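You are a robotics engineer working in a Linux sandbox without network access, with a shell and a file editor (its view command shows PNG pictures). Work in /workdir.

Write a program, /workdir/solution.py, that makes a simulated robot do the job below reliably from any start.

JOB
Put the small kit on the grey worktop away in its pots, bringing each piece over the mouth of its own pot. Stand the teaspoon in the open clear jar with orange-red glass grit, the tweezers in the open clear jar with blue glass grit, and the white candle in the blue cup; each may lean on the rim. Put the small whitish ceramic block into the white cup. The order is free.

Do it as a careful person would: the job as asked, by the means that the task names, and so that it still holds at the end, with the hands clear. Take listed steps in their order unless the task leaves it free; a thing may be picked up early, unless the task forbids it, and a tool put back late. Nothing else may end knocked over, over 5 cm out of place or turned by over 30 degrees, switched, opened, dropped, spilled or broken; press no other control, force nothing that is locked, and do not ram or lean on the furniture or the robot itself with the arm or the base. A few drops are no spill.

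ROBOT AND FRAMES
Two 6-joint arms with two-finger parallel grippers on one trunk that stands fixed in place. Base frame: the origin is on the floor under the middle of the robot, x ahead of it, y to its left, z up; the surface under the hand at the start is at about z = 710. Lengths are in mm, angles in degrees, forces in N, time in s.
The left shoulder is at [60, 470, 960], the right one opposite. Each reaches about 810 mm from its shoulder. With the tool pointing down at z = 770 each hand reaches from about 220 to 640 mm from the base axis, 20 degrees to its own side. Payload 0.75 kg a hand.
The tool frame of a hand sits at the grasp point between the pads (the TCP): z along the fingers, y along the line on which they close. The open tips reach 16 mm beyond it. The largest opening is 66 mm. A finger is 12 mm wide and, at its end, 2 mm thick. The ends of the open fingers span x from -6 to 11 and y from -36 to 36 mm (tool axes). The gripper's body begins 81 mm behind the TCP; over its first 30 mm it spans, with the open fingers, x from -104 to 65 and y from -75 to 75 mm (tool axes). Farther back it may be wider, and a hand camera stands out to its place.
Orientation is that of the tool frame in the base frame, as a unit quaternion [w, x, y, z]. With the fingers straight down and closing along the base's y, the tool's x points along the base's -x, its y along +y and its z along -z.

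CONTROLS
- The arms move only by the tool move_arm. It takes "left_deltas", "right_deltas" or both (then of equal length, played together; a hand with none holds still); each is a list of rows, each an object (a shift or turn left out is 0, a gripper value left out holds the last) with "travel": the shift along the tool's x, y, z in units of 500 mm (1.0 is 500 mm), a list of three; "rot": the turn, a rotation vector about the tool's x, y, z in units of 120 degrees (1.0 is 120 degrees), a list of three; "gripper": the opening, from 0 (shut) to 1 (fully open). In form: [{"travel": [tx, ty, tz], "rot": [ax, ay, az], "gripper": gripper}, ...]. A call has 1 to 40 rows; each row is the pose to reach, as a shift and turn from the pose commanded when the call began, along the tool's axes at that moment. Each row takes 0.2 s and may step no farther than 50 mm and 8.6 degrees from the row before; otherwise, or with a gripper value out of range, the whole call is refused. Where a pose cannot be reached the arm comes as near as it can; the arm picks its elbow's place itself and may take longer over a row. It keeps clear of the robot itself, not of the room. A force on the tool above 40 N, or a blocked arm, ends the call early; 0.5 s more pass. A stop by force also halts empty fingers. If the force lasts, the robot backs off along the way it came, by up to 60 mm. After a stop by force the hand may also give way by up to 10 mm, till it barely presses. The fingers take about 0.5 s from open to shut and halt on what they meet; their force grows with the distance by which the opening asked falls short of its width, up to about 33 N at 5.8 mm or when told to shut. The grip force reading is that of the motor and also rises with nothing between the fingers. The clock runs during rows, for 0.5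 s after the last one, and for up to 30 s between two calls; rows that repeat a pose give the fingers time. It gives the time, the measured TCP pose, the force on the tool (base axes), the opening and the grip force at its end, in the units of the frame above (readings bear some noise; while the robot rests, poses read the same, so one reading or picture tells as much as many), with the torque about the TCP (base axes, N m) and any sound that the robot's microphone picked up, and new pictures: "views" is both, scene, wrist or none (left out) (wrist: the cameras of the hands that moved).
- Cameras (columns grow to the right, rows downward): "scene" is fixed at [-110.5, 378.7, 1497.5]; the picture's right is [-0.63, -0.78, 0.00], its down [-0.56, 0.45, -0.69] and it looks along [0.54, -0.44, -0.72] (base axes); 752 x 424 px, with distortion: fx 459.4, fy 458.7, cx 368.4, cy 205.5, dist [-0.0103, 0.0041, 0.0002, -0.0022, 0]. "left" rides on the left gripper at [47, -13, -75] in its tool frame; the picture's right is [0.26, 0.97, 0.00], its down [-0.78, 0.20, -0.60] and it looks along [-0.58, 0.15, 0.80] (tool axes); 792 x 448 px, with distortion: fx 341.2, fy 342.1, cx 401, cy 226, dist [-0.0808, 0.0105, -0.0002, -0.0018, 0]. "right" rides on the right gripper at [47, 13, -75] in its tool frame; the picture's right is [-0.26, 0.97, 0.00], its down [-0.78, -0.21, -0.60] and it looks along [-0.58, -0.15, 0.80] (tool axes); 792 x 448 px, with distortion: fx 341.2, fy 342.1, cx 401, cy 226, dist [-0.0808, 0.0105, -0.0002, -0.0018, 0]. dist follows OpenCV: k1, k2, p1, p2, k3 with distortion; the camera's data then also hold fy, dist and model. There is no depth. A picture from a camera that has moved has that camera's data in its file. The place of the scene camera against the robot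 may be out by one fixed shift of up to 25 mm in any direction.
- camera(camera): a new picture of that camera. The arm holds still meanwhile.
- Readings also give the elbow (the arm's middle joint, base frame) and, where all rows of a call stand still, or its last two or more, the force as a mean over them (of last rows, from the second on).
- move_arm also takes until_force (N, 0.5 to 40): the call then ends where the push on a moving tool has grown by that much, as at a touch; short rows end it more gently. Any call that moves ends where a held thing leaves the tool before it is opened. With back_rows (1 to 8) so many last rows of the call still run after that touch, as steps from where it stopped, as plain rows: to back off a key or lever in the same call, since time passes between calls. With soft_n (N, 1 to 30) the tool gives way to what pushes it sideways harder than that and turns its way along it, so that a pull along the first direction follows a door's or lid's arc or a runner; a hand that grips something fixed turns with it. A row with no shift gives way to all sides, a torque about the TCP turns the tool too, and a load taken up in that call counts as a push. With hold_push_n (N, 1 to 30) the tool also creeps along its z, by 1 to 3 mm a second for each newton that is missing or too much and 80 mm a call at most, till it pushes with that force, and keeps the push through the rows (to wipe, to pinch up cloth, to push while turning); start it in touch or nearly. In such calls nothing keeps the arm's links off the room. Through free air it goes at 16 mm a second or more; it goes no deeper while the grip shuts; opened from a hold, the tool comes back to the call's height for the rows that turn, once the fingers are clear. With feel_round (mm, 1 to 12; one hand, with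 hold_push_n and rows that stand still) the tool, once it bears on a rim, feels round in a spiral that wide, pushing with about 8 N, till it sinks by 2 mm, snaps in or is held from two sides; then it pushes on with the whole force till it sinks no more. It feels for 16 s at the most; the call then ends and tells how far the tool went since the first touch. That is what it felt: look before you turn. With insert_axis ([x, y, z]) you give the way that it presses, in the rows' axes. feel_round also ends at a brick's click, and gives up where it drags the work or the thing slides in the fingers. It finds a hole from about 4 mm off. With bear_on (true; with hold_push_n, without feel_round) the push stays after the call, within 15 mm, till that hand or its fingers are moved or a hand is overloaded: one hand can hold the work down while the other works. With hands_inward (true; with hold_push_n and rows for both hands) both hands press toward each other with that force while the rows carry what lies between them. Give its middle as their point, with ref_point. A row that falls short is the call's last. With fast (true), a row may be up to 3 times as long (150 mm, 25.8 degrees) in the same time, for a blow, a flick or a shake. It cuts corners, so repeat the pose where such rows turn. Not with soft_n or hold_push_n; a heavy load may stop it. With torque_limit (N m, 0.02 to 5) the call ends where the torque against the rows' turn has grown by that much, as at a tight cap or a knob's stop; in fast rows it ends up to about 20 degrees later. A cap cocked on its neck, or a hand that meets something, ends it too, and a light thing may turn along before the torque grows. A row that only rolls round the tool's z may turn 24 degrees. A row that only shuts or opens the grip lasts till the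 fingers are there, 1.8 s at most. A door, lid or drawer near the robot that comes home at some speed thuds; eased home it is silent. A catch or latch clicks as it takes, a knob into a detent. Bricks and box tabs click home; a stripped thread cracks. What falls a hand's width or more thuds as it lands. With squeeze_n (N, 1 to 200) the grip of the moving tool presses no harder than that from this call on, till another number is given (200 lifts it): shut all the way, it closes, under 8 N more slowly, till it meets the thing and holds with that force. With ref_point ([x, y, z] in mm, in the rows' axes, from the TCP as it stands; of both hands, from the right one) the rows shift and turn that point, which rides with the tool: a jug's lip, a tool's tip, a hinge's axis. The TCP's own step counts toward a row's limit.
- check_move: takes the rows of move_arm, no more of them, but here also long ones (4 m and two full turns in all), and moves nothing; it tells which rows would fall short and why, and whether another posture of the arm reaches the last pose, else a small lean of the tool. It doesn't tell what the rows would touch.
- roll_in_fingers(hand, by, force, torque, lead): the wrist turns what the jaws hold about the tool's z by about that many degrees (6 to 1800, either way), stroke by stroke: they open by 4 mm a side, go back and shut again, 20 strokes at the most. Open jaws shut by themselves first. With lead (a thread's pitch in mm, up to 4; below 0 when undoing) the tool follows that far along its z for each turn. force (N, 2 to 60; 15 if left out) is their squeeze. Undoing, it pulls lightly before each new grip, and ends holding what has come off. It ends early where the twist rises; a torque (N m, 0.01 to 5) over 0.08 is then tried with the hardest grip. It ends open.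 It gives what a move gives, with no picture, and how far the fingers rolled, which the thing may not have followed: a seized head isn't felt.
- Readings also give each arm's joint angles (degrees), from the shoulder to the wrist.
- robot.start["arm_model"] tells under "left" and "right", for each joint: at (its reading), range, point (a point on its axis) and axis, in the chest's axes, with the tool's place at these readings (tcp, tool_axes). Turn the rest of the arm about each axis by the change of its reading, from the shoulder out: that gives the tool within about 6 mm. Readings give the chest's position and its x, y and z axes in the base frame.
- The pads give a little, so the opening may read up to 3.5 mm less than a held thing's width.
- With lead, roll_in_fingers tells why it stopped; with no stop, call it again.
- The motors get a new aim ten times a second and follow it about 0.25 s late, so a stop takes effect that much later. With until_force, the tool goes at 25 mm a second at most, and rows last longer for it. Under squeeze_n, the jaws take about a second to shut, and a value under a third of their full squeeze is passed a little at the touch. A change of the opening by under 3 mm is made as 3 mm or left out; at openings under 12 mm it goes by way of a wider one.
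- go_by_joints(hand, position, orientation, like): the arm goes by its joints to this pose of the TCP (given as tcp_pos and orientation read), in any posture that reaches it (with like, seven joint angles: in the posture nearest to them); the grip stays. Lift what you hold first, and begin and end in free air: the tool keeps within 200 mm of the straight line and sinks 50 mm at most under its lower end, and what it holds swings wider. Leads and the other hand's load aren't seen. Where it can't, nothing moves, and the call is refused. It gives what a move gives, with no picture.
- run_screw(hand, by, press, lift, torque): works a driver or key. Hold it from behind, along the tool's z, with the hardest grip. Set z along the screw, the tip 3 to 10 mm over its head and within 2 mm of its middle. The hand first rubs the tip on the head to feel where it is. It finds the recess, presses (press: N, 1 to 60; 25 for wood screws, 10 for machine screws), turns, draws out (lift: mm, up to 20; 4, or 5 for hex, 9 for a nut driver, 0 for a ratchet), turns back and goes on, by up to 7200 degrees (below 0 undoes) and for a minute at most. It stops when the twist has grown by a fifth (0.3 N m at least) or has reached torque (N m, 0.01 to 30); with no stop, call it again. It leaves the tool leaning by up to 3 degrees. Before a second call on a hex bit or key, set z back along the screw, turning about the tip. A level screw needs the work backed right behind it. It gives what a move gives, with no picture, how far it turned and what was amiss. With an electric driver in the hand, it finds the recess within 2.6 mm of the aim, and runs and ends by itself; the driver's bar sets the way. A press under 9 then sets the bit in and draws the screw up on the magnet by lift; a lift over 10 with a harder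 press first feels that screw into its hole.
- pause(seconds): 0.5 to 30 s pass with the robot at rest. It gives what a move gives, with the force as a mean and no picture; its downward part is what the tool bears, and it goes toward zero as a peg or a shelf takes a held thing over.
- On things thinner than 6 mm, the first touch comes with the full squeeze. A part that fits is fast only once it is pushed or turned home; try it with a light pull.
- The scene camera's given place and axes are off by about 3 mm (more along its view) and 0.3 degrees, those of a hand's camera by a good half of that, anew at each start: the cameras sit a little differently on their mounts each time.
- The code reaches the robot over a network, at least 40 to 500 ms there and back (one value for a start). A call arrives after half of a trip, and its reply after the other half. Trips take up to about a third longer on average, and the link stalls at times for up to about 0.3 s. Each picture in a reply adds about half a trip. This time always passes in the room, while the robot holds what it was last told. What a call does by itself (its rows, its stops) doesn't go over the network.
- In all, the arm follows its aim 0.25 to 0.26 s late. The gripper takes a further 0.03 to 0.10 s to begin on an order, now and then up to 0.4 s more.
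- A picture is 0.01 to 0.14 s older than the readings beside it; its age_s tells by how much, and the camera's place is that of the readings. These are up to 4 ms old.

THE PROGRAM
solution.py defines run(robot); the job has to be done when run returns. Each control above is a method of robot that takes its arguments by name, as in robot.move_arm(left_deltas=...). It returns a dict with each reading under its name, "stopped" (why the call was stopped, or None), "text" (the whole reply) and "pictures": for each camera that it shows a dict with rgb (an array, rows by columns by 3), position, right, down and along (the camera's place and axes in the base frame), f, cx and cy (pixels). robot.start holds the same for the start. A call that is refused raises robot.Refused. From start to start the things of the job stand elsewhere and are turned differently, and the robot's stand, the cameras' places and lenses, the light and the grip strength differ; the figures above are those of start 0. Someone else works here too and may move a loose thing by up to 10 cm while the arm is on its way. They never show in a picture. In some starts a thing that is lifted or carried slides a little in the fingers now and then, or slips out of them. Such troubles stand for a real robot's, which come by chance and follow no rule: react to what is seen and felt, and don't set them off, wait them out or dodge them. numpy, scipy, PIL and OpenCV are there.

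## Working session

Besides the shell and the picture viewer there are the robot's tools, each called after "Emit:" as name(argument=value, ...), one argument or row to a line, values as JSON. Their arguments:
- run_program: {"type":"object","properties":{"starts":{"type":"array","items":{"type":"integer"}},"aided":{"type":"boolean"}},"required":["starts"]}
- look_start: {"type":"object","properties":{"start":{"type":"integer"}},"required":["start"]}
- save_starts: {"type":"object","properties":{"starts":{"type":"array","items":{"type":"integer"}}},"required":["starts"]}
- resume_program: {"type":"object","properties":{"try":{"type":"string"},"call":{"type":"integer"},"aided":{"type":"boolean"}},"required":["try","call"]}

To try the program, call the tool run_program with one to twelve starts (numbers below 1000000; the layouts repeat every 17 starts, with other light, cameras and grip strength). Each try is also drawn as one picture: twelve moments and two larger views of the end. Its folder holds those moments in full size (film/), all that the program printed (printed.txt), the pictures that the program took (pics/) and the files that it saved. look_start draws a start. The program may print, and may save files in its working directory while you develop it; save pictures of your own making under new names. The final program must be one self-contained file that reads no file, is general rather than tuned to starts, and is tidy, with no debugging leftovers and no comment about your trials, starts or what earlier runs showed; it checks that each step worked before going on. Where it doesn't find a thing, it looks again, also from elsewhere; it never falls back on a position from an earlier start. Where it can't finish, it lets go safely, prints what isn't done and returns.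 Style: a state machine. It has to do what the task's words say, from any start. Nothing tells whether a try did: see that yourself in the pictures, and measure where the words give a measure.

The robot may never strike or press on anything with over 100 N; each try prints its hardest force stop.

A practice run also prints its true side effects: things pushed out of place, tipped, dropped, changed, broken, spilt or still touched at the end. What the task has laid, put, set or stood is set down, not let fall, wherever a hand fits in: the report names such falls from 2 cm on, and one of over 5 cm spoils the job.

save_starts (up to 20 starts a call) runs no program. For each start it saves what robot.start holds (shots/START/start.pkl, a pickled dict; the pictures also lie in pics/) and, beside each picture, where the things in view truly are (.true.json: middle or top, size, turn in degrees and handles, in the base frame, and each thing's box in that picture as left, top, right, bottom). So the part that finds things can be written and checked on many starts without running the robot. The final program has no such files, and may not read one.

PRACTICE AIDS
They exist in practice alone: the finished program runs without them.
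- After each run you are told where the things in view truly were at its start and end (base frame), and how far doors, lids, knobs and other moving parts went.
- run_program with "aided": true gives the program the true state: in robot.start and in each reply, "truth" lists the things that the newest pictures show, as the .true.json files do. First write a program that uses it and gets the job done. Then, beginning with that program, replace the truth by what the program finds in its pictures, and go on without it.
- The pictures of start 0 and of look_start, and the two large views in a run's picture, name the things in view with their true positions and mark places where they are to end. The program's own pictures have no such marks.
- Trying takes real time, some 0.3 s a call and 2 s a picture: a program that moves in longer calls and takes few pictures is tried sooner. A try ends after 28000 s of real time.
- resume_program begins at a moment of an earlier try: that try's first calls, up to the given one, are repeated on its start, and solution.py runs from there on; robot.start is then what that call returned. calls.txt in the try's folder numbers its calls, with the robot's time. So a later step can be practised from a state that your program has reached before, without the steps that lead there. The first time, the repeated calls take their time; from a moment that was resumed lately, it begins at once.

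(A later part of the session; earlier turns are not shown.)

```bash
cd /workdir && cat src/p45_sight.py
```

```text
# ------------------------------------------------------------------ finding things

class Sheet:
    """A view redrawn on a plane, in log colours. The plane's normal is the third axis."""

    STEP = 1.5

    def __init__(self, view, origin, axes, size):
        self.origin, self.axes = origin, axes
        self.eye = (view.pos - origin) @ axes
        rows, columns = np.indices([int(side / self.STEP) for side in size]) * self.STEP
        self.points = origin + rows[..., None] * axes[:, 0] + columns[..., None] * axes[:, 1]
        local = (self.points - view.pos) @ view.rot
        pixels = view.pixels(local).astype(np.float32)
        blur = np.clip(0.3 * self.STEP * view.focal[0] / abs(self.eye[2]), 0.5, 2.0)
        rgb = cv2.GaussianBlur(view.rgb.astype(np.float32), None, blur)
        self.colour = np.log(cv2.remap(rgb, pixels, None, cv2.INTER_LINEAR, borderMode=cv2.BORDER_REPLICATE) + 8)
        self.shown = cv2.remap(view.free, pixels, None, cv2.INTER_NEAREST) > 0
        self.shown &= (local[..., 2] > 20) & (norm(local) < 3 * abs(self.eye[2]))
        self.valid, self.cues = self.shown, {}

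    def cells(self, points):
        """Where the camera sees points against the plane, as row and column."""
        offset = (points - self.origin) @ self.axes - self.eye
        depth = np.maximum(-offset[..., 2:] / self.eye[2], 0.05)
        return (self.eye[:2] + offset[..., :2] / depth) / self.STEP

    def sample(self, values, points):
        """A map's values where points of shape (n, m, 3) are seen; 0 where they are hidden."""
        image = (self.valid * values).astype(np.float32)
        cells = self.cells(points)[..., ::-1].astype(np.float32)
        return np.concatenate([cv2.remap(image, cells[k:k + 30000], None, cv2.INTER_LINEAR)
                               for k in range(0, len(cells), 30000)])

    def hide(self, solids):
        self.valid = self.shown & ~self.silhouette(solids, 4)

    def silhouette(self, solids, margin=0.0):
        mask = np.zeros(self.shown.shape, np.uint8)
        for solid in solids:
            hull = cv2.convexHull(np.round(16 * self.cells(solid)[:, ::-1]).astype(np.int32))
            cv2.fillConvexPoly(mask, hull, 1, shift=4)
            if margin:
                cv2.polylines(mask, [hull], True, 1, int(2 * margin / self.STEP), shift=4)
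        return mask > 0

    def relief(self, values, reach):
        """The values less the median of the valid cells within reach; a chequer cancels the others."""
        low = values[self.valid].min(initial=9)
        chequer = 255 * (np.indices(self.valid.shape).sum(0) % 2)[..., None]
        levels = np.where(self.valid[..., None], np.clip((values - low) * 60, 1, 254).round(), chequer)
        median = cv2.medianBlur(levels.astype(np.uint8), 2 * int(reach / self.STEP) + 1)
        return values - low - cv2.blur(median.astype(np.float32), (6, 6)).reshape(values.shape) / 60


def ramp(values, low, high):
    return np.clip((values - low) / (high - low), 0, 1)


def find_furniture(bench, points, views):
    """The shelves' front from the feature points, and the worktop's edge from its step in brightness."""
    high = points[(points[:, 2] > TABLE_Z + 140) & (abs(points[:, 1]) < bench.HALF_WIDTH) & (points[:, 0] > 450)]
    if len(high) < 20:
        raise Trouble("the shelves were not found")
    bench.shelf_x = np.percentile(high[:, 0], 3)
    front = bench.shelf_x - 402
    steps = []
    for view in views:
        sheet = Sheet(view, np.array([front, -500, TABLE_Z]), np.eye(3), (52, 1000))
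        light, both = sheet.colour.mean(2), sheet.shown[2:] & sheet.shown[:-2]
        steps.append(np.ma.array(np.minimum(abs(light[2:] - light[:-2]), 0.4), mask=~both))
    bench.edge_x = front + Sheet.STEP * (1 + np.ma.concatenate(steps, 1).mean(1).argmax())


def worktop_sheet(bench, view):
    """A view on the worktop's plane, with a map from 0 to 1 for each cue."""
    front = bench.edge_x + 6
    sheet = Sheet(view, np.array([front, -bench.HALF_CLEAR, TABLE_Z]), np.eye(3),
                  (bench.shelf_x - 5 - front, 2 * bench.HALF_CLEAR))
    contrast = sheet.relief(sheet.colour, 75)
    light = contrast.mean(2)
    fine = sheet.relief(light[..., None], 21)[..., 0]
    shade = np.clip(light, -0.6, 0)
    red = contrast[..., 0] - contrast[..., 1] + 0.1 * shade
    yellow = contrast[..., 1] - contrast[..., 2] + 0.05 * shade
    label = ramp(light, 0.15, 0.3) / 2
    bright = np.maximum(ramp(light, 0.1, 0.3), ramp(yellow - abs(red) / 3, 0.025, 0.065))
    sheet.cues = {
        "orange": np.maximum(ramp(red, 0.25, 0.45), label),
        "blue": np.maximum(ramp(-yellow, 0.06, 0.14) * ramp(-red, 0.05, 0.12), label),
        "teal": ramp(-red, 0.05, 0.12) * ramp(yellow, -0.14, -0.07),
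        "pale": bright * ramp(red, -0.17, -0.13) * ramp(-red, -0.25, -0.15),
        "light": ramp(light, -1.3, 1.3),
        "black": ramp(-light, 0.6, 1.1),
        "metal": np.maximum(ramp(yellow + red / 2, 0.04, 0.1), ramp(abs(fine), 0.1, 0.3))}
    return sheet


def match(sheets, shape, pos, rot, pars, count=None):
    """How well the shape fits at each of these poses; `count` thins out its sample points.

    A point scores nothing if hidden, else from -1 to 1 less the par of inner or of outer points.
    """
    total = np.zeros(len(pos))
    points = sum(len(inner) for _, inner, _ in shape.samples)
    stride = 1 if count is None else points // count | 1
    for cue, inner, outer in shape.samples:
        weights, offsets = ((1, -1), (0, 0)) if cue == "light" else ((1, -0.5), pars)
        for local, weight, par in zip((inner, outer), weights, offsets):
            world = carried(local[::stride], pos, rot).astype(np.float32)
            for sheet in sheets:
                total += sheet.sample(weight * (2 * sheet.cues[cue] - 1) - abs(weight) * par, world).sum(1)
    return total * stride / points


def judge(sheets, shape, pos, rot):
    """By how much the shape stands out from its surroundings (0 to 1), and how many times it is seen."""
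    solids, cues = shape.solids(pos, rot), sorted({cue for cue, _ in shape.parts if cue})
    points = carried(np.concatenate([inner for _, inner, _ in shape.samples]), pos, rot)
    sums = np.zeros((len(cues), 4))
    for sheet in sheets:
        around = ~sheet.silhouette(solids, 3) & sheet.valid
        for k, cue in enumerate(cues):
            own = [solid for solid, part in zip(solids, shape.parts) if part[0] == cue]
            inside = sheet.cues[cue][sheet.silhouette(own) & sheet.valid]
            outside = sheet.cues[cue][sheet.silhouette(own, 11) & around]
            sums[k] += inside.sum(), len(inside), outside.sum(), len(outside)
    contrast = sums[:, 0] / (sums[:, 1] + 10) - sums[:, 2] / (sums[:, 3] + 10)
    weight = np.minimum(sums[:, 1], 100)
    return contrast @ weight / (weight.sum() + 1e-9), sum(sheet.sample(1, points[None]).mean() for sheet in sheets)


def climb(score, start, spans, rounds=4):
    """The best values near `start`, by grids that shrink round the best point."""
    steps = grid(*[np.linspace(-span, span, 7 if span else 1) for span in spans])
    steps = steps[np.argsort(norm(steps), kind="stable")]
    for k in range(rounds):
        values = start + steps * 0.4 ** k
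        start = values[np.argmax(score(values))]
    return start


def on_worktop(places):
    """Poses for rows of x, y and yaw."""
    return places * [1, 1, 0] + TABLE_Z * UP, euler("Z", places[..., 2])


@dataclass
class Sighting:
    """A place (x, y, yaw) with its match, its contrast and the number of times it is seen."""
    place: np.ndarray
    score: float
    contrast: float
    seen: float


def refine(sheets, shape, place, span, stay=0.0):
    """The best place within `span` mm and degrees; `stay` is the cost of straying that far."""
    def score(places):
        return match(sheets, shape, *on_worktop(places), (0.6, 0.6)) - stay * norm((places - place) / span) ** 2

    best = climb(score, place, (span, span, span if shape.turn else 0))
    return Sighting(best, score(best[None])[0], *judge(sheets, shape, *on_worktop(best)))


def search(sheets, shape):
    """The best few places of the shape anywhere in the sheets, each also turned end for end."""
    spots = sheets[0].points[::2, ::2].reshape(-1, 3)
    cue, inner, _ = shape.samples[-1]
    middle = (spots + inner.mean(0) * UP).astype(np.float32)
    votes = sum(sheet.sample(2 * sheet.cues[cue] - 1, middle.reshape(-1, 1, 3))[:, 0] for sheet in sheets)
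    spots = spots[np.argsort(-votes)[:min(1500, (votes > -0.3).sum() + 1)]]
    yaws = np.arange(0, max(shape.turn, 1), 6.0)
    places = np.c_[np.repeat(spots[:, :2], len(yaws), 0), np.tile(yaws, len(spots))]
    rots = np.tile(euler("Z", yaws), (len(spots), 1, 1))
    scores = match(sheets, shape, np.repeat(spots, len(yaws), 0), rots, (0, 0), 30)
    found = []
    for _ in range(3):
        best = places[np.argmax(scores)]
        scores[(norm(places[:, :2] - best[:2]) < 25) & (abs(wrap(places[:, 2] - best[2])) < 100)] = -99
        found.append(refine(sheets, shape, best, 6))
        if shape.turn and found[-1].contrast > 0.4:
            found.append(refine(sheets, shape, found[-1].place + [0, 0, shape.turn / 2], 6))
    return found


def hide_others(bench, sheets, thing):
    solids = [solid for other in bench.things if other is not thing and other.pos is not None
              for solid in other.solids()]
    for sheet in sheets:
        sheet.hide(solids)


def find(bench, sheets, thing):
    """Search the sheets for a thing in each of its forms; note its place and return True if it's there."""
    hide_others(bench, sheets, thing)
    needed = min(1.5, 0.6 * len(sheets))
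    found = [(sighting, form) for form in thing.forms for sighting in search(sheets, form["shape"])
             if sighting.contrast * min(1, sighting.seen / needed) > thing.CONTRAST]
    if not found:
        note("lost", thing.name)  #dev
        return False
    best, form = max(found, key=lambda pair: pair[0].score / pair[0].seen)
    note("find", thing.name, [f is form for f in thing.forms].index(True), best.place, np.array([best.score, 10 * best.contrast, best.seen]))  #dev
    vars(thing).update(form)
    thing.put(best.place)
    return True


def recheck(bench, sheet, thing, stage):
    """The sighting of a thing near its known place, None if too little of it shows in the sheet.

    Raises Moved if it is faint there or fits better nearby. So that a misleading view can't hold
    up the job, a doubt of that size is excused at the same stage while the thing stays put.
    """
    hide_others(bench, [sheet], thing)
    place = np.r_[thing.pos[:2], thing.yaw]
    sighting = refine([sheet], thing.shape, place, 9, 0.12)
    if sighting.seen < thing.SEEN:
        return None
    shifts = grid(np.arange(-100, 101, 4), np.arange(-100, 101, 4), (0,)) @ euler("Z", thing.yaw).T
    rivals = np.r_[[sighting.place], sighting.place + shifts[norm(shifts) > 15]]
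    scores = match([sheet], thing.shape, *on_worktop(rivals), (0.3, 0.6))
    doubt = max(thing.FAINT - sighting.contrast, scores[1:].max() - scores[0] - thing.RIVAL)
    note("recheck", thing.name, stage, sighting.place - place, sighting.contrast, float(sighting.seen), float(scores[1:].max() - scores[0]), "DOUBT" * int(doubt > 0))  #dev
    if doubt > thing.excused.get(stage, 0):
        thing.excused[stage] = doubt + 0.05
        raise Moved(f"the {thing.name} is not where it was")
    return sighting


def change_sheet(before, after, middle, normal, piece):
    """The upright plane through `middle`; its cues mark changes between the views as narrow as the piece."""
    across = np.cross(UP, normal)
    frame = middle - 170 * across - 210 * UP, np.array([across, UP, normal]).T, (340, 420)
    old, sheet = Sheet(before, *frame), Sheet(after, *frame)
    sheet.valid = sheet.shown = sheet.shown & old.shown
    change = sheet.colour - old.colour
    narrow = sheet.relief(change, min(1.5 * piece.height + 2, 45))
    brighter = np.minimum(narrow, change - np.percentile(change[sheet.valid], 70, axis=0)).mean(2)
    sheet.cues = dict.fromkeys(("black", "metal"), ramp(norm(narrow), 0.1, 0.3))
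    sheet.cues["pale"] = ramp(brighter, 0.03, 0.3)
    return sheet


def fit_upright(sheet, piece, pos, rot, pivot, spans):
    """Fit a piece that is about upright, by a swing about the pivot, a slide down and a side shift.

    Returns these three, the piece's contrast and how much of it is seen.
    """
    across, _, normal = sheet.axes.T
    shape = piece.profile or piece.shape

    def poses(values):
        turn = turn_matrix(values[..., :1] * normal)
        offset = (turn @ (pos - pivot - values[..., 1:2] * UP)[..., None])[..., 0]
        return pivot + offset + values[..., 2:] * across, turn @ rot

    def score(values):
        return match([sheet], shape, *poses(values), (0, 0)) - np.tanh(abs(values) / (8, 15, 8)) @ (0.03, 0.02, 0.02)

    values = grid(*[np.arange(-span, span + 1, step) for span, step in zip(spans, (2, 6, 4))])
    best = climb(score, values[np.argmax(score(values))], (2, 4, 3))
    note("upright", best, *map(float, judge([sheet], shape, *poses(best))))  #dev
    return *best, *judge([sheet], shape, *poses(best))
```

```bash
cd /workdir && cat src/p50_plan.py
```

```text
# ------------------------------------------------------------------ planning

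REACH, LEAN, OPENING, PENALTY = 1, 3, 5, 6
GOOD_MERIT = 8.0
JOINT_WEIGHTS = np.array([2, 2, 2, 1, 1, 0.5])


@dataclass
class Hold:
    """How a piece sits in a hand, in tool axes: its frame, its foot and the way from top to foot."""
    piece: Piece
    pos: np.ndarray
    rot: np.ndarray
    foot: np.ndarray
    axis: np.ndarray

    @property
    def radius(self):
        return self.piece.width / 2

    def points(self):
        return self.foot - np.linspace(0, self.piece.span, 9)[:, None] * self.axis

    @property
    def pivot(self):
        return self.foot - self.axis * (self.foot @ self.axis)

    def slipped(self, turn, slide):
        """The hold after the piece has slid toward its foot and turned about the grip."""
        shift = self.pivot + turn @ (slide * self.axis - self.pivot)
        return Hold(self.piece, turn @ self.pos + shift, turn @ self.rot, turn @ self.foot + shift, turn @ self.axis)

    def upright(self, foot, yaw):
        """The tool's pose that stands the piece on this point."""
        tilt = np.degrees(np.arctan2(self.axis[0], self.axis[2]))
        rot = euler("Z", yaw) @ TOOL_DOWN @ euler("Y", -tilt)
        return foot - rot @ self.foot, rot


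@dataclass
class Plan:
    """A straight move down, as postures from its top to its end, and how good it is."""
    merit: float = -np.inf
    arm: Arm = None
    postures: np.ndarray = None
    grip: np.ndarray = None
    shifting: bool = False


def grasp_poses(piece, grips, middle=None, yaw=None):
    """The tool's poses for grips, and the foot and axis of the piece in the base frame.

    A grip is a row of: which end is the foot, the distance from the foot, the tool's tilt toward
    the foot, its lean to the side, whether it is turned half round, the opening and a penalty.
    """
    middle, yaw = (piece.pos, piece.yaw) if middle is None else (middle, yaw)
    end, reach, tilt, lean, flip, opening, _ = np.moveaxis(grips, -1, 0)
    yaw = yaw + end * (90 if piece.standing else 180)
    rot = euler("Z", yaw + 180) @ TOOL_DOWN @ euler("XYZ", lean, tilt, 180 * flip)
    if piece.standing:
        return middle + reach[..., None] * UP, rot, middle, -UP
    axis = heading(yaw)
    foot = middle + axis * piece.length / 2 + UP * piece.height / 2
    tips = carried(FINGERTIPS + np.multiply.outer(opening / 2, FINGERTIPS * [0, 1, 0]), np.zeros(3), rot)
    pos = foot - reach[..., None] * axis - tips.mean(-2)
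    pos[..., 2] = TABLE_Z - tips[..., 2].min(-1)
    return pos, rot, foot, axis


def hold_for(piece, grip):
    pos, rot, foot, axis = grasp_poses(piece, grip, UP * TABLE_Z, 0.0)
    return Hold(piece, (UP * TABLE_Z - pos) @ rot, rot.T, (foot - pos) @ rot, axis @ rot)


def rate(bench, arm, pos, rot, height, opening, ignore, start):
    """Merits and postures for straight moves down to these poses from `height` above them.

    The merit is the clearance in mm, less some points for a long way from the posture `start`,
    and for coming near a joint's stop, a stretched elbow or a straight wrist.
    """
    line = pos[:, None] + np.array([height, height / 2, 0])[:, None] * UP
    q = np.stack([arm.solve(line, rot[:, None], branch) for branch in (1, -1)], 1)
    with np.errstate(invalid="ignore"):
        bend = np.minimum(abs(q[..., 4]), abs(q[..., 4] - arm.zero[4]))
        ease = np.min([arm.leeway(q) - 4, 2 * (bend - 8), q[..., 2] - arm.crank - 22], 0).min(-1)
        ease = np.minimum(ease, 30 - abs(np.diff(q, axis=2)).max((2, 3)))
        effort = 0.3 * np.maximum(16 - ease, 0) + norm((q[:, :, 0] - start) * JOINT_WEIGHTS) / 100
        effort = np.where(ease > 0, effort, np.inf)
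    q, effort = q[np.arange(len(q)), effort.argmin(1)], effort.min(1)
    gap, able = np.zeros(len(q)), np.isfinite(effort)
    if able.any():
        opening = np.broadcast_to(opening, len(q))[able, None]
        gap[able] = bench.clearance(arm, q[able], opening, ignore=ignore, others=[arm.partner.home]).min(-1)
    return np.where(gap > 3, np.minimum(gap, 20) + 0.1 * np.minimum(gap, 50) - effort, -np.inf), q


def rate_grips(bench, arm, piece, grips, middle=None, yaw=None):
    pos, rot, _, _ = grasp_poses(piece, grips, middle, yaw)
    merit, q = rate(bench, arm, pos, rot, HOVER, grips[:, OPENING], [piece], arm.q if arm.hold else arm.home)
    return merit - grips[:, PENALTY], q


def plan_place(bench, arm, hold, start, yaws=np.arange(0.0, 360.0, 10.0)):
    """From over the pot's mouth down to its floor."""
    piece, pot = hold.piece, hold.piece.pot
    depth = pot.floor + piece.drop
    pos, rot = hold.upright(pot.pos + depth * UP, yaws)
    merit, q = rate(bench, arm, pos, rot, pot.height + OVER_RIM - depth, piece.gape,
                    [piece, pot] if piece.standing else [piece], start)
    return Plan(merit.max(), arm, q[np.argmax(merit)])


def plan_pick(bench, piece):
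    """The best pick, judged together with the placing that its hold allows."""
    best = Plan()
    for arm in bench.arms:
        merits, postures = rate_grips(bench, arm, piece, piece.grips)
        for k in np.argsort(-merits):
            if merits[k] <= best.merit:
                break
            grip = piece.grips[k]
            placing = plan_place(bench, arm, hold_for(piece, grip), postures[k, 0])
            merit = min(merits[k], placing.merit - grip[PENALTY])
            if merit > best.merit:
                best = Plan(merit, arm, postures[k], grip)
    return best


def plan_shift(bench, piece):
    """The best pick that only serves to lay the piece elsewhere."""
    plans = []
    for arm in bench.arms:
        merits, postures = rate_grips(bench, arm, piece, piece.shifts)
        k = np.argmax(merits)
        plans.append(Plan(merits[k], arm, postures[k], piece.shifts[k], shifting=True))
    return max(plans, key=lambda plan: plan.merit)


def plan_grip(bench, piece):
    """A pick that leads straight to the pot if there is a good one, else the better of the two kinds."""
    direct = plan_pick(bench, piece)
    if direct.merit >= GOOD_MERIT:
        return direct
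    shift = plan_shift(bench, piece)
    return shift if shift.merit - 3 - 4 * piece.shifted > direct.merit else direct


def plan_lay(bench, arm, piece, grip):
    """Where to lay a held piece so that it can be gripped well; also returns its place and yaw."""
    spots = grid(np.arange(bench.edge_x + 50, bench.shelf_x - 60, 35), np.arange(-455, 456, 35),
                 np.arange(0, 360, 30))
    middle, yaw = np.c_[spots[:, :2], np.full(len(spots), TABLE_Z)], spots[:, 2]
    body = middle[:, None] + heading(yaw)[:, None] * np.linspace(-0.5, 0.5, 5)[:, None] * piece.length
    room = np.minimum(bench.distance(body, [piece]), body[..., 0] - bench.edge_x).min(1)
    cost = norm(middle - arm.pos) / 40 + np.maximum(70 - room, 0) / 5
    keep = [k for k in np.argsort(cost) if room[k] > 30][:400]
    middle, yaw, cost = middle[keep], yaw[keep], cost[keep]
    merits, postures = rate_grips(bench, arm, piece, np.tile(grip, (len(keep), 1)), middle, yaw)
    again = np.full(len(keep), -np.inf)
    for other, flip in itertools.product(bench.arms, (0, 1)):
        best = np.r_[piece.grips[0, :4], flip, piece.grips[0, OPENING], 0]
        placing = plan_place(bench, other, hold_for(piece, best), other.home).merit
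        if placing > GOOD_MERIT:
            picking, _ = rate_grips(bench, other, piece, np.tile(best, (len(keep), 1)), middle, yaw)
            again = np.maximum(again, np.minimum(picking, placing))
    total = np.minimum(merits + grip[PENALTY], 18) + np.clip(again, -20, 22) - cost
    if not np.isfinite(total).any():
        raise Trouble(f"no spot to lay the {piece.name}")
    k = np.argmax(total)
    return Plan(merits[k], arm, postures[k], grip), middle[k], yaw[k]


def plan_watch(bench, placing, piece, shunned):
    """Postures, best first, from which the other hand sees the pot and the piece over it from the side.

    `shunned` are places of the camera that have not served.
    """
    holder, arm, pot = placing.arm, placing.arm.partner, piece.pot
    heights = np.linspace(0, pot.height + OVER_RIM + piece.span, 6)
    sights = np.r_[pot.pos + heights[:, None] * UP, ring(pot.pos, pot.width / 2, 4),
                   ring(pot.pos + (pot.height + OVER_RIM + 25) * UP, 55, 4)]
    turn, distance, slope, spin, nod = grid(np.arange(0, 360, 15), (250, 310, 380), (24, 38),
                                            np.arange(0, 360, 45), (8, 16, 23)).T
    gaze = euler("ZYZ", turn, 90 + slope, spin) @ euler("X", -nod)
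    eye = pot.pos + heights[-1] / 2 * UP - distance[:, None] * euler("ZY", turn, 90 + slope)[..., 2]
    rot = gaze @ arm.camera.tool_rot.T
    pos = eye - rot @ arm.camera.tool_pos
    pixels = arm.camera.pixels((sights - eye[:, None]) @ gaze).astype(np.float32)
    shown = cv2.remap(arm.camera.free, pixels, None, cv2.INTER_NEAREST)
    aside = abs(unit(pot.pos + heights[-1] / 2 * UP - eye) @ holder.pose_at(placing.postures[0])[1][:, 1])
    fit = np.all([shown.mean(1) > 0.6, aside > 0.45] + [norm(eye - place) > 110 for place in shunned], 0)
    ranked = []
    for branch in (1, -1):
        q = arm.solve(pos, rot, branch)
        good = np.flatnonzero(fit & (arm.leeway(q) > 4) & (abs(q[:, 4] - arm.zero[4]) > 10))
        if not len(good):
            continue
        q = q[good]
        gap = bench.clearance(arm, q, FULL_OPENING, others=[holder.q, *placing.postures])
        rays = sights + np.linspace(0.08, 0.8, 8)[:, None, None, None] * (eye[good, None] - sights)
        room = np.min([bench.distance(rays, [pot]), ball_gaps(rays, 0, all_balls(holder, holder.q)),
                       ball_gaps(rays, -15, all_balls(holder, placing.postures[0]))], 0)
        merit = (np.minimum(gap, 50) + np.minimum(arm.leeway(q), 15) + 130 * (shown[good] * (room.min(0) > 5)).mean(1)
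                 + 60 * np.minimum(aside[good], 0.75) - abs(q[:, 3]) / 10 - distance[good] / 20)
        ranked += zip(merit[gap > 20], q[gap > 20])
    return [q for _, q in sorted(ranked, key=lambda entry: -entry[0])]


def connect(start, goal, ways, free):
    """A path from start to goal by some of the ways, grown from both ends; None if there is none."""
    trees = [[start]], [[goal]]
    for way in ways:
        links = []
        for tree in trees:
            nearest = sorted(tree[1:], key=lambda path: norm((path[-1] - way) * JOINT_WEIGHTS))[:3]
            links.append(next((path + [way] for path in tree[:1] + nearest if free(path[-1], way)), None))
            if links[-1]:
                tree.append(links[-1])
        if all(links):
            path, short = links[0] + links[1][-2::-1], [0]
            while short[-1] < len(path) - 1:
                short.append(next((k for k in range(len(path) - 1, short[-1] + 1, -1)
                                   if free(path[short[-1]], path[k])), short[-1] + 1))
            return [path[k] for k in short[1:]]
    return None


def route(bench, arm, goal):
    """Postures that lead to the goal through free air; if possible, with a load that may swing or drop."""
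    def free(a, b):
        return (bench.travel_gaps(arm, np.linspace(a, b, int(abs(b - a).max() / 4) + 2)) >= needed).all()

    ends = bench.travel_gaps(arm, np.array([arm.q, goal]))
    if arm.leeway(goal) < 0 or ends[1, 0] < 0:
        raise Trouble(f"no room for the {arm.name} arm")
    chance = np.random.default_rng(0)
    spread = np.array([15, 20, 20, 30, 30, 30]) * chance.random((2000, 1)) * 2.5
    ways = arm.q + chance.random((2000, 1)) * (goal - arm.q) + chance.normal(size=(2000, 6)) * spread
    ways = ways[arm.leeway(ways) > 5]
    ways = ways[np.argsort(norm((ways - arm.q) * JOINT_WEIGHTS) + norm((ways - goal) * JOINT_WEIGHTS))]
    for wanted, count in (((22, 10, 50), 150), ((22, -999, -999), 150), ((10, -999, -999), 600)):
        needed = np.minimum(wanted, ends.min(0) - 3)
        if free(arm.q, goal):
            return [goal]
        roomy = ways[(bench.travel_gaps(arm, ways) > needed + 5).all(1)]
        path = connect(arm.q, goal, np.r_[roomy[:count // 2], chance.permutation(roomy)[:count // 2]], free)
        if path:
            note("route", len(path), wanted)  #dev
            return path
    raise Trouble(f"no free way for the {arm.name} arm")


def travel(bench, arm, goal):
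    for way in route(bench, arm, goal):
        legs = int((abs(way - arm.q) / [35, 35, 35, 70, 60, 100]).max()) + 1
        for q in np.linspace(arm.q, way, legs + 1)[1:]:
            arm.swing(q)


def park(bench, arm):
    if abs(arm.q - arm.home).max() > 4:
        travel(bench, arm, arm.home)


def rise(bench, arm):
    """Lift the hand straight up till it is in free air, as far as the arm reaches."""
    line = arm.pos + np.arange(0.0, 170.0, 10.0)[:, None] * UP
    way = arm.solve(line, arm.rot, np.sign(arm.q[4]))
    smooth = np.r_[True, abs(np.diff(way, axis=0)).max(1) < 12]
    way = way[np.cumprod((arm.leeway(way) > 0) & smooth) > 0]
    if len(way) > 1:
        gaps = bench.travel_gaps(arm, way)
        height = np.minimum(gaps[:, 1] + 8, line[:len(way), 2] - TABLE_Z - HOVER + 18)
        arm.follow(way[1:np.argmax(np.minimum(gaps[:, 0], 18) + np.minimum(height, 18) / 10) + 1])


def grip_table(ends, reaches, tilts, leans, openings, weights, penalty=0.0):
    """All grips of these values. Each list begins with its best; straying from it costs by the weights."""
    rows = grid(ends, reaches, tilts, leans, (0, 1), openings)
    return np.c_[rows, abs(rows - rows[0])[:, [1, 2, 3, 5]] @ weights + penalty]


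def make_things():
    """The pieces, in the order in which they are put away, and the pots."""
    orange = Pot("jar with orange-red grit", grit_shape("orange"), 67, 67, 114, mouth=29, floor=9)
    blue = Pot("jar with blue grit", grit_shape("blue"), 67, 67, 114, mouth=29, floor=9)
    blue_cup = Pot("blue cup", cup_shape("teal"), 76, 76, 56, mouth=33, floor=4)
    white_cup = Pot("white cup", cup_shape("pale"), 76, 76, 56, mouth=33, floor=4)
    steep, tilts, leans = (15, 10, 20, 25, 30), (0, -8, 8, -16, 16, -24, 24, -32, 32), (0, -10, 10, -20, 20)
    tweezers = Piece(
        "tweezers", TWEEZERS, 159, 18, 5, pot=blue, girth=(2, 18), gape=34,
        grips=np.r_[grip_table((0,), (124,), steep, (0,), (28,), (0, 0.2, 0, 0)),
                    grip_table((0,), (150,), steep, (0,), (33,), (0, 0.2, 0, 0), 4),
                    grip_table((1,), (128,), steep, (0,), (28,), (0, 0.2, 0, 0), 5)],
        shifts=np.r_[grip_table((0,), (90, 75, 65, 55, 42), tilts, leans, (30, 22), (0.03, 0.08, 0.3, 0.15)),
                     grip_table((0,), (122, 105), tilts, (0,), (30, 21), (0, 0.08, 0, 0.15), 1)])
    teaspoon = Piece(
        "teaspoon", SPOON, 140, 29, 14, pot=orange, girth=(2, 12), gape=30,
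        grips=grip_table((0,), (125, 129), (25, 15, 20, 30, 35), (0,), (28,), (1.2, 0.2, 0, 0)),
        shifts=grip_table((0,), (70, 55, 90, 110), tilts, leans, (28, 20), (0.05, 0.08, 0.3, 0.15)))
    candle = Piece(
        "candle", CANDLE, 134, 18, 18, pot=blue_cup, girth=(13, 20), gape=42,
        grips=grip_table((0,), (85, 75, 100), (25, 5, 10, 15, 20, 35), (0, -12, 12), (38,), (0.03, 0.1, 0.15, 0)),
        shifts=grip_table((0,), (65, 45, 85, 30), tilts, leans, (38, 30), (0.05, 0.08, 0.15, 0.15)))
    on_end = dict(block_looks(90, 26, 50), length=37, width=37, height=50, drop=2,
                  grips=grip_table((0, 1), (48,), tilts, (0,), (46,), (0, 0.2, 0, 0)),
                  shifts=grip_table((0, 1), (48,), tilts + (-45, 45), (0,), (46, 39), (0, 0.1, 0, 0.15)))
    on_side = dict(block_looks(180, 50, 26), length=56, width=32, height=26, drop=16,
                   grips=grip_table((0,), (28,), tilts, (0,), (46,), (0, 0.2, 0, 0)),
                   shifts=grip_table((0,), (26,), tilts + (-45, 45), leans, (46, 39), (0, 0.1, 0.2, 0.15)))
    block = Piece("block", pot=white_cup, girth=(21, 28), gape=37, standing=True, **on_end)
    block.forms = [on_end, on_side]
    return [tweezers, teaspoon, block, candle], [orange, blue, blue_cup, white_cup]
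```

```bash
cd /workdir && cat src/p35_shape.py src/p40_bench.py
```

```text
# ------------------------------------------------------------------ shapes

@dataclass
class Shape:
    """How a thing looks. The origin is its middle on the worktop, and x points to its foot.

    `parts` are convex solids, each with the cue that marks it in a picture. `samples` are
    points just inside and outside the outline, by cue. It looks the same after `turn` degrees.
    """
    turn: float
    parts: list
    samples: list

    def solids(self, pos, rot):
        return [carried(part, pos, rot) for _, part in self.parts]


def lofted(turn, *runs):
    """A shape from runs of cross-sections, each run headed by its cue."""
    parts = [(cue, np.concatenate(pair)) for cue, *cuts in runs for pair in zip(cuts, cuts[1:])]
    samples = []
    for cue, *cuts in runs:
        skin = [np.linspace(a, b, int(norm(a - b).max() / 7) + 1, endpoint=False)
                for a, b in zip(cuts, cuts[1:])]
        skin = np.concatenate(skin + [cuts[-1][None]])
        spine = skin.mean(1, keepdims=True)
        halo = skin + 4 * unit(skin - spine)
        ends = [skin[i] + 4 * unit(spine[i] - spine[j]) for i, j in ((0, 1), (-1, -2))]
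        inner = np.concatenate([skin - 0.7 * unit(skin - spine), spine], 1).reshape(-1, 3)
        samples.append((cue, inner, np.concatenate([halo.reshape(-1, 3)] + ends)))
    return Shape(turn, parts, samples)


def oval(x, half_width, low, high):
    a = np.radians(np.arange(6) * 60.0)
    return np.c_[np.full(6, x), half_width * np.cos(a), (low + high + (high - low) * np.sin(a)) / 2]


def block_looks(turn, length, height):
    """A block on the worktop is known by its top face, as its sides may be grey; held, by its outline."""
    def outline(z, grow=0.0):
        corners = np.array([(1, 1), (-1, 1), (-1, -1), (1, -1)]) * [length / 2 + grow, 13 + grow]
        edge = np.linspace(corners, np.roll(corners, 1, 0), 8, endpoint=False).reshape(-1, 2)
        return np.c_[edge, np.full(len(edge), z)]

    parts = [("pale", outline(height)), (None, np.r_[outline(0), outline(height)])]
    samples = [("light", outline(height, -1.5), outline(height, 1.5)), ("pale", outline(height, -4), outline(height, 6))]
    return dict(shape=Shape(turn, parts, samples), profile=lofted(turn, ("pale", outline(0), outline(height))))


def cup_shape(cue):
    return lofted(0, (cue, ring(0 * UP, 30, 16), ring(55 * UP, 37, 16)))


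def grit_shape(cue):
    return lofted(0, (cue, ring(5 * UP, 30, 24), ring(16 * UP, 29, 24)))


def rod(*runs):
    """A long shape from runs of ovals, with extra samples that pin down its ends."""
    shape = lofted(360, *[(cue, *[oval(*cut) for cut in cuts]) for cue, *cuts in runs])
    for (cue, *cuts), end, outward in ((runs[0], 0, -1), (runs[-1], -1, 1)):
        xs, half_widths, lows, highs = np.array(cuts, float).T
        back, side = grid(np.arange(1.0, 12.0, 1.5), (-0.7, 0, 0.7)).T
        x = xs[end] - outward * back
        level = np.interp(x, xs, (lows + highs) / 2)
        inner = np.c_[x, side * np.interp(x, xs, half_widths), level]
        beyond = np.c_[xs[end] + outward * back, side * half_widths[end], level]
        beside = np.c_[x, np.sign(side) * (np.interp(x, xs, half_widths) + 3), level][side != 0]
        shape.samples.insert(0, (cue, inner, np.r_[beyond, beside]))
    return shape


TWEEZERS = rod(("black", (-79, 8.5, 0, 2), (-64, 8.5, 0, 2), (-58, 4, 0, 2), (-37, 4, 0, 2)),
               ("metal", (-34, 4, 0, 3), (-10, 5.5, 0, 4), (25, 5.5, 0, 5), (70, 1.5, 0, 7)))
SPOON = rod(("metal", (-69, 4, 0, 3), (21, 2.5, 11, 13), (27, 7, 8, 13), (36, 13, 2, 12), (50, 14, 0, 11),
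             (61, 11, 3, 10), (69, 4, 7, 9)))
CANDLE = rod(("pale", (-69, 2, 7, 11), (-59, 9, 0, 18), (67, 9, 0, 18)))


# ------------------------------------------------------------------ the things and the room

@dataclass(eq=False)
class Thing:
    """A piece or a pot. `pos` is its middle on the worktop, None while that is not known.

    `forms` hold the attributes for each way in which it may be found lying or standing.
    """
    name: str
    shape: Shape
    length: float
    width: float
    height: float
    pos: np.ndarray = None
    yaw: float = 0.0
    CONTRAST, SEEN, FAINT, RIVAL = 0.62, 0.15, 0.25, 0.04

    def __post_init__(self):
        self.forms, self.excused = [{"shape": self.shape}], {}

    def put(self, place):
        if self.pos is None or norm(self.pos[:2] - place[:2]) > 14:
            self.excused = {}
        self.pos, self.yaw = np.r_[place[:2], TABLE_Z], place[2]

    def distance(self, points):
        offset = points - self.pos
        axis, half = heading(self.yaw), (self.length - self.width) / 2
        beside = offset - np.clip(offset @ axis, -half, half)[..., None] * axis
        return edge_distance(norm(beside[..., :2]) - self.width / 2, offset[..., 2] - self.height)

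    def solids(self):
        return self.shape.solids(self.pos, euler("Z", self.yaw))


@dataclass(eq=False)
class Pot(Thing):
    mouth: float = 0.0
    floor: float = 0.0
    content: Thing = None
    CONTRAST, SEEN, FAINT, RIVAL = 0.48, 0.6, 0.2, 0.28

    def cone(self):
        """The height and the top radius of the room that a piece leaning in the pot may take."""
        if self.content is None or self.content.standing:
            return self.height, self.mouth
        lean = np.arctan2(1.7 * self.mouth, self.height - self.floor)
        return self.floor + self.content.span, self.content.span * np.sin(lean) - 0.4 * self.mouth

    def distance(self, points):
        top, radius = self.cone()
        offset = points - self.pos
        beside = norm(offset[..., :2]) - radius * np.minimum(offset[..., 2] / top, 1)
        return np.minimum(super().distance(points), edge_distance(beside, offset[..., 2] - top))

    def solids(self):
        top, radius = self.cone()
        rim = ring(self.pos + self.height * UP, self.width / 2)
        return [np.r_[ring(self.pos, self.width / 2), rim], np.r_[rim, ring(self.pos + top * UP, radius / 2)]]


@dataclass(eq=False)
class Piece(Thing):
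    """`girth` bounds the opening of a good grip. `grips` lead straight to the pot; `shifts`
    only serve to lay the piece elsewhere. The first of the grips is the best. A piece that is
    not `standing` is turned on end. `gape` is the opening that lets it go in its pot, and its
    foot is first aimed `drop` over the pot's floor."""
    pot: Pot = None
    profile: Shape = None
    girth: tuple = ()
    gape: float = 0.0
    grips: np.ndarray = None
    shifts: np.ndarray = None
    standing: bool = False
    drop: float = 2.0
    tries: int = 0
    shifted: int = 0

    @property
    def span(self):
        return self.height if self.standing else self.length


def edge_distance(a, b):
    """Distance from a solid, given the distances from two of its square-meeting faces."""
    return np.hypot(np.maximum(a, 0), np.maximum(b, 0)) + np.minimum(np.maximum(a, b), 0)


def box_points(low, high, step=22.0):
    axes = [np.linspace(a, b, int(np.ceil((b - a) / step)) + 1) for a, b in zip(low, high)]
    points = grid(*axes)
    return points[((points == low) | (points == high)).any(1)]


HAND_BOXES = [box_points((-28, -77, -98), (28, 77, -73)), box_points((30, -25, -95), (66, 25, -70)),
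              box_points((-115, -30, -145), (-35, 30, -90))]
HAND_BALLS = np.array([(0, 0, -5, 42), (0, 0, -50, 62), (0, 52, -85, 42), (0, -52, -85, 42),
                       (48, 0, -82, 34), (-75, 0, -118, 58)], float)


def finger_parts(opening):
    """Corners of the convex parts of both fingers, in the tool frame."""
    blade = [(-5, -1, 19), (8, -1, 19), (-5, 2, 19), (8, 2, 19),
             (21, 0, -38), (21, 20, -38), (-22, 0, -47), (-22, 20, -47)]
    knuckle = [(x, y, z) for x, z in ((28, -44), (29, -52), (22, -66), (-24, -47), (-24, -66))
               for y in (0, 25)]
    return [(np.array(part) + [0, opening / 2, 0]) * [1, side, 1]
            for part in (blade, knuckle) for side in (1, -1)]


def hand_points(opening):
    """Points on the hand's skin; `opening` may be an array."""
    points, sides = [], []
    for z in np.arange(17.0, -70.0, -12.0):
        back, front, thick = (np.interp(-z, (-17, 42), ends) for ends in ((-4, -25), (7, 28), (2, 22)))
        for x in (back, (back + front) / 2, front):
            points += [(x, side * y, z) for side in (1, -1) for y in (0, thick)]
            sides += [(0, side / 2, 0) for side in (1, 1, -1, -1)]
    body = np.concatenate(HAND_BOXES)
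    return np.r_[points, body] + np.multiply.outer(opening, np.r_[sides, 0 * body])


def arm_balls(arm, q):
    """Centres and radii of balls that cover the upper arm, the forearm and the wrist."""
    elbow, wrist, tcp, _ = arm.links(q)
    spots = ([(arm.shoulder, elbow, t) for t in (0.6, 0.8, 1.0)]
             + [(elbow, wrist, t) for t in (0.2, 0.4, 0.6, 0.8, 1.0)]
             + [(wrist, tcp, t) for t in (0.2, 0.4)])
    return np.stack([a + t * (b - a) for a, b, t in spots], -2), np.array([55.0] * 4 + [45.0] * 6)


def all_balls(arm, q):
    centres, radii = arm_balls(arm, q)
    return (np.concatenate([centres, carried(HAND_BALLS[:, :3], *arm.pose_at(q))], -2),
            np.r_[radii, HAND_BALLS[:, 3]])


def arm_parts(arm, q, opening):
    """Convex sets of points that together cover the arm and its hand."""
    ball = unit(grid(*[(-1, 0, 1)] * 3))
    return ([carried(part, *arm.pose_at(q)) for part in finger_parts(opening) + HAND_BOXES]
            + [centre + radius * ball for centre, radius in zip(*arm_balls(arm, q))])


def ball_gaps(points, radii, balls):
    """For each point with its radius, the gap to the nearest of the balls."""
    return (norm(points[..., None, :] - balls[0]) - balls[1]).min(-1) - radii


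class Bench:
    """What is known of the room, and how near a posture of an arm comes to it."""

    PLATE_X, PLATE_Z, HALF_WIDTH, HALF_CLEAR = 178.0, 838.0, 660.0, 600.0

    def __init__(self, arms, things):
        self.arms, self.things = arms, things
        self.shelf_x, self.edge_x = np.inf, None

    def with_only(self, things):
        bench = Bench(self.arms, things)
        bench.shelf_x, bench.edge_x = self.shelf_x, self.edge_x
        return bench

    def plate_distance(self, points):
        return edge_distance(points[..., 0] - self.PLATE_X, points[..., 2] - self.PLATE_Z)

    def distance(self, points, ignore=()):
        """Distance from the shelves, the robot's plate and the things; not from the worktop."""
        x, y, z = np.moveaxis(points, -1, 0)
        distances = [self.shelf_x - x, self.plate_distance(points),
                     edge_distance(self.HALF_WIDTH - abs(y), z - 1050)]
        distances += [thing.distance(points) for thing in self.things
                      if thing.pos is not None and thing not in ignore]
        return np.min(distances, 0)

    def clearance(self, arm, q, opening, load=None, ignore=(), others=None):
        """The least gap round the arm, its hand and its load, for joint values (..., 6).

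        The fingertips may touch the worktop. `others` are postures of the other arm to keep
        clear of, by default its present one.
        """
        q = np.nan_to_num(q)
        pos, rot = arm.pose_at(q)
        local = hand_points(opening)
        hand = carried(local, pos, rot)
        centres, radii = arm_balls(arm, q)
        forearm = centres[..., 3:7, :]
        gaps = [self.distance(hand, ignore), hand[..., 2] - TABLE_Z + 50 * (local[..., 2] > -20),
                self.plate_distance(carried(local, *arm.pose_at(q - arm.zero))),
                self.distance(centres, ignore) - radii, centres[..., 2] - TABLE_Z - radii,
                norm(carried(np.array([(-115.0, 0, -145)]), pos, rot) - forearm) - 50]
        balls = all_balls(arm, q)
        if load is not None:
            held = carried(load.points(), pos, rot)
            gaps += [self.distance(held, ignore) - load.radius, held[..., 2] - TABLE_Z]
            balls = (np.concatenate([balls[0], held], -2), np.r_[balls[1], [load.radius] * held.shape[-2]])
        for posture in [arm.partner.q] if others is None else others:
            gaps.append(ball_gaps(*balls, all_balls(arm.partner, posture)) - 10)
        return np.concatenate(gaps, -1).min(-1)

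    def travel_gaps(self, arm, q):
        """For postures (n, 6): the clearance in free air; the gap that the load keeps if it swings
        down in the fingers; and how far it is from the worktop's edge, should it slip out."""
        pos = arm.pose_at(q)[0]
        gaps = np.full((len(q), 3), 99.0)
        gaps[:, 0] = np.minimum(self.clearance(arm, q, arm.opening, arm.hold), pos[:, 2] - TABLE_Z - 40)
        if arm.hold:
            hanging = pos[:, None] - np.linspace(0, norm(arm.hold.points()).max(), 5)[:, None] * UP
            gaps[:, 1] = np.minimum(self.distance(hanging) - arm.hold.radius, hanging[..., 2] - TABLE_Z).min(1)
            gaps[:, 2] = carried(arm.hold.points(), *arm.pose_at(q))[..., 0].mean(1) - self.edge_x
        return gaps
```

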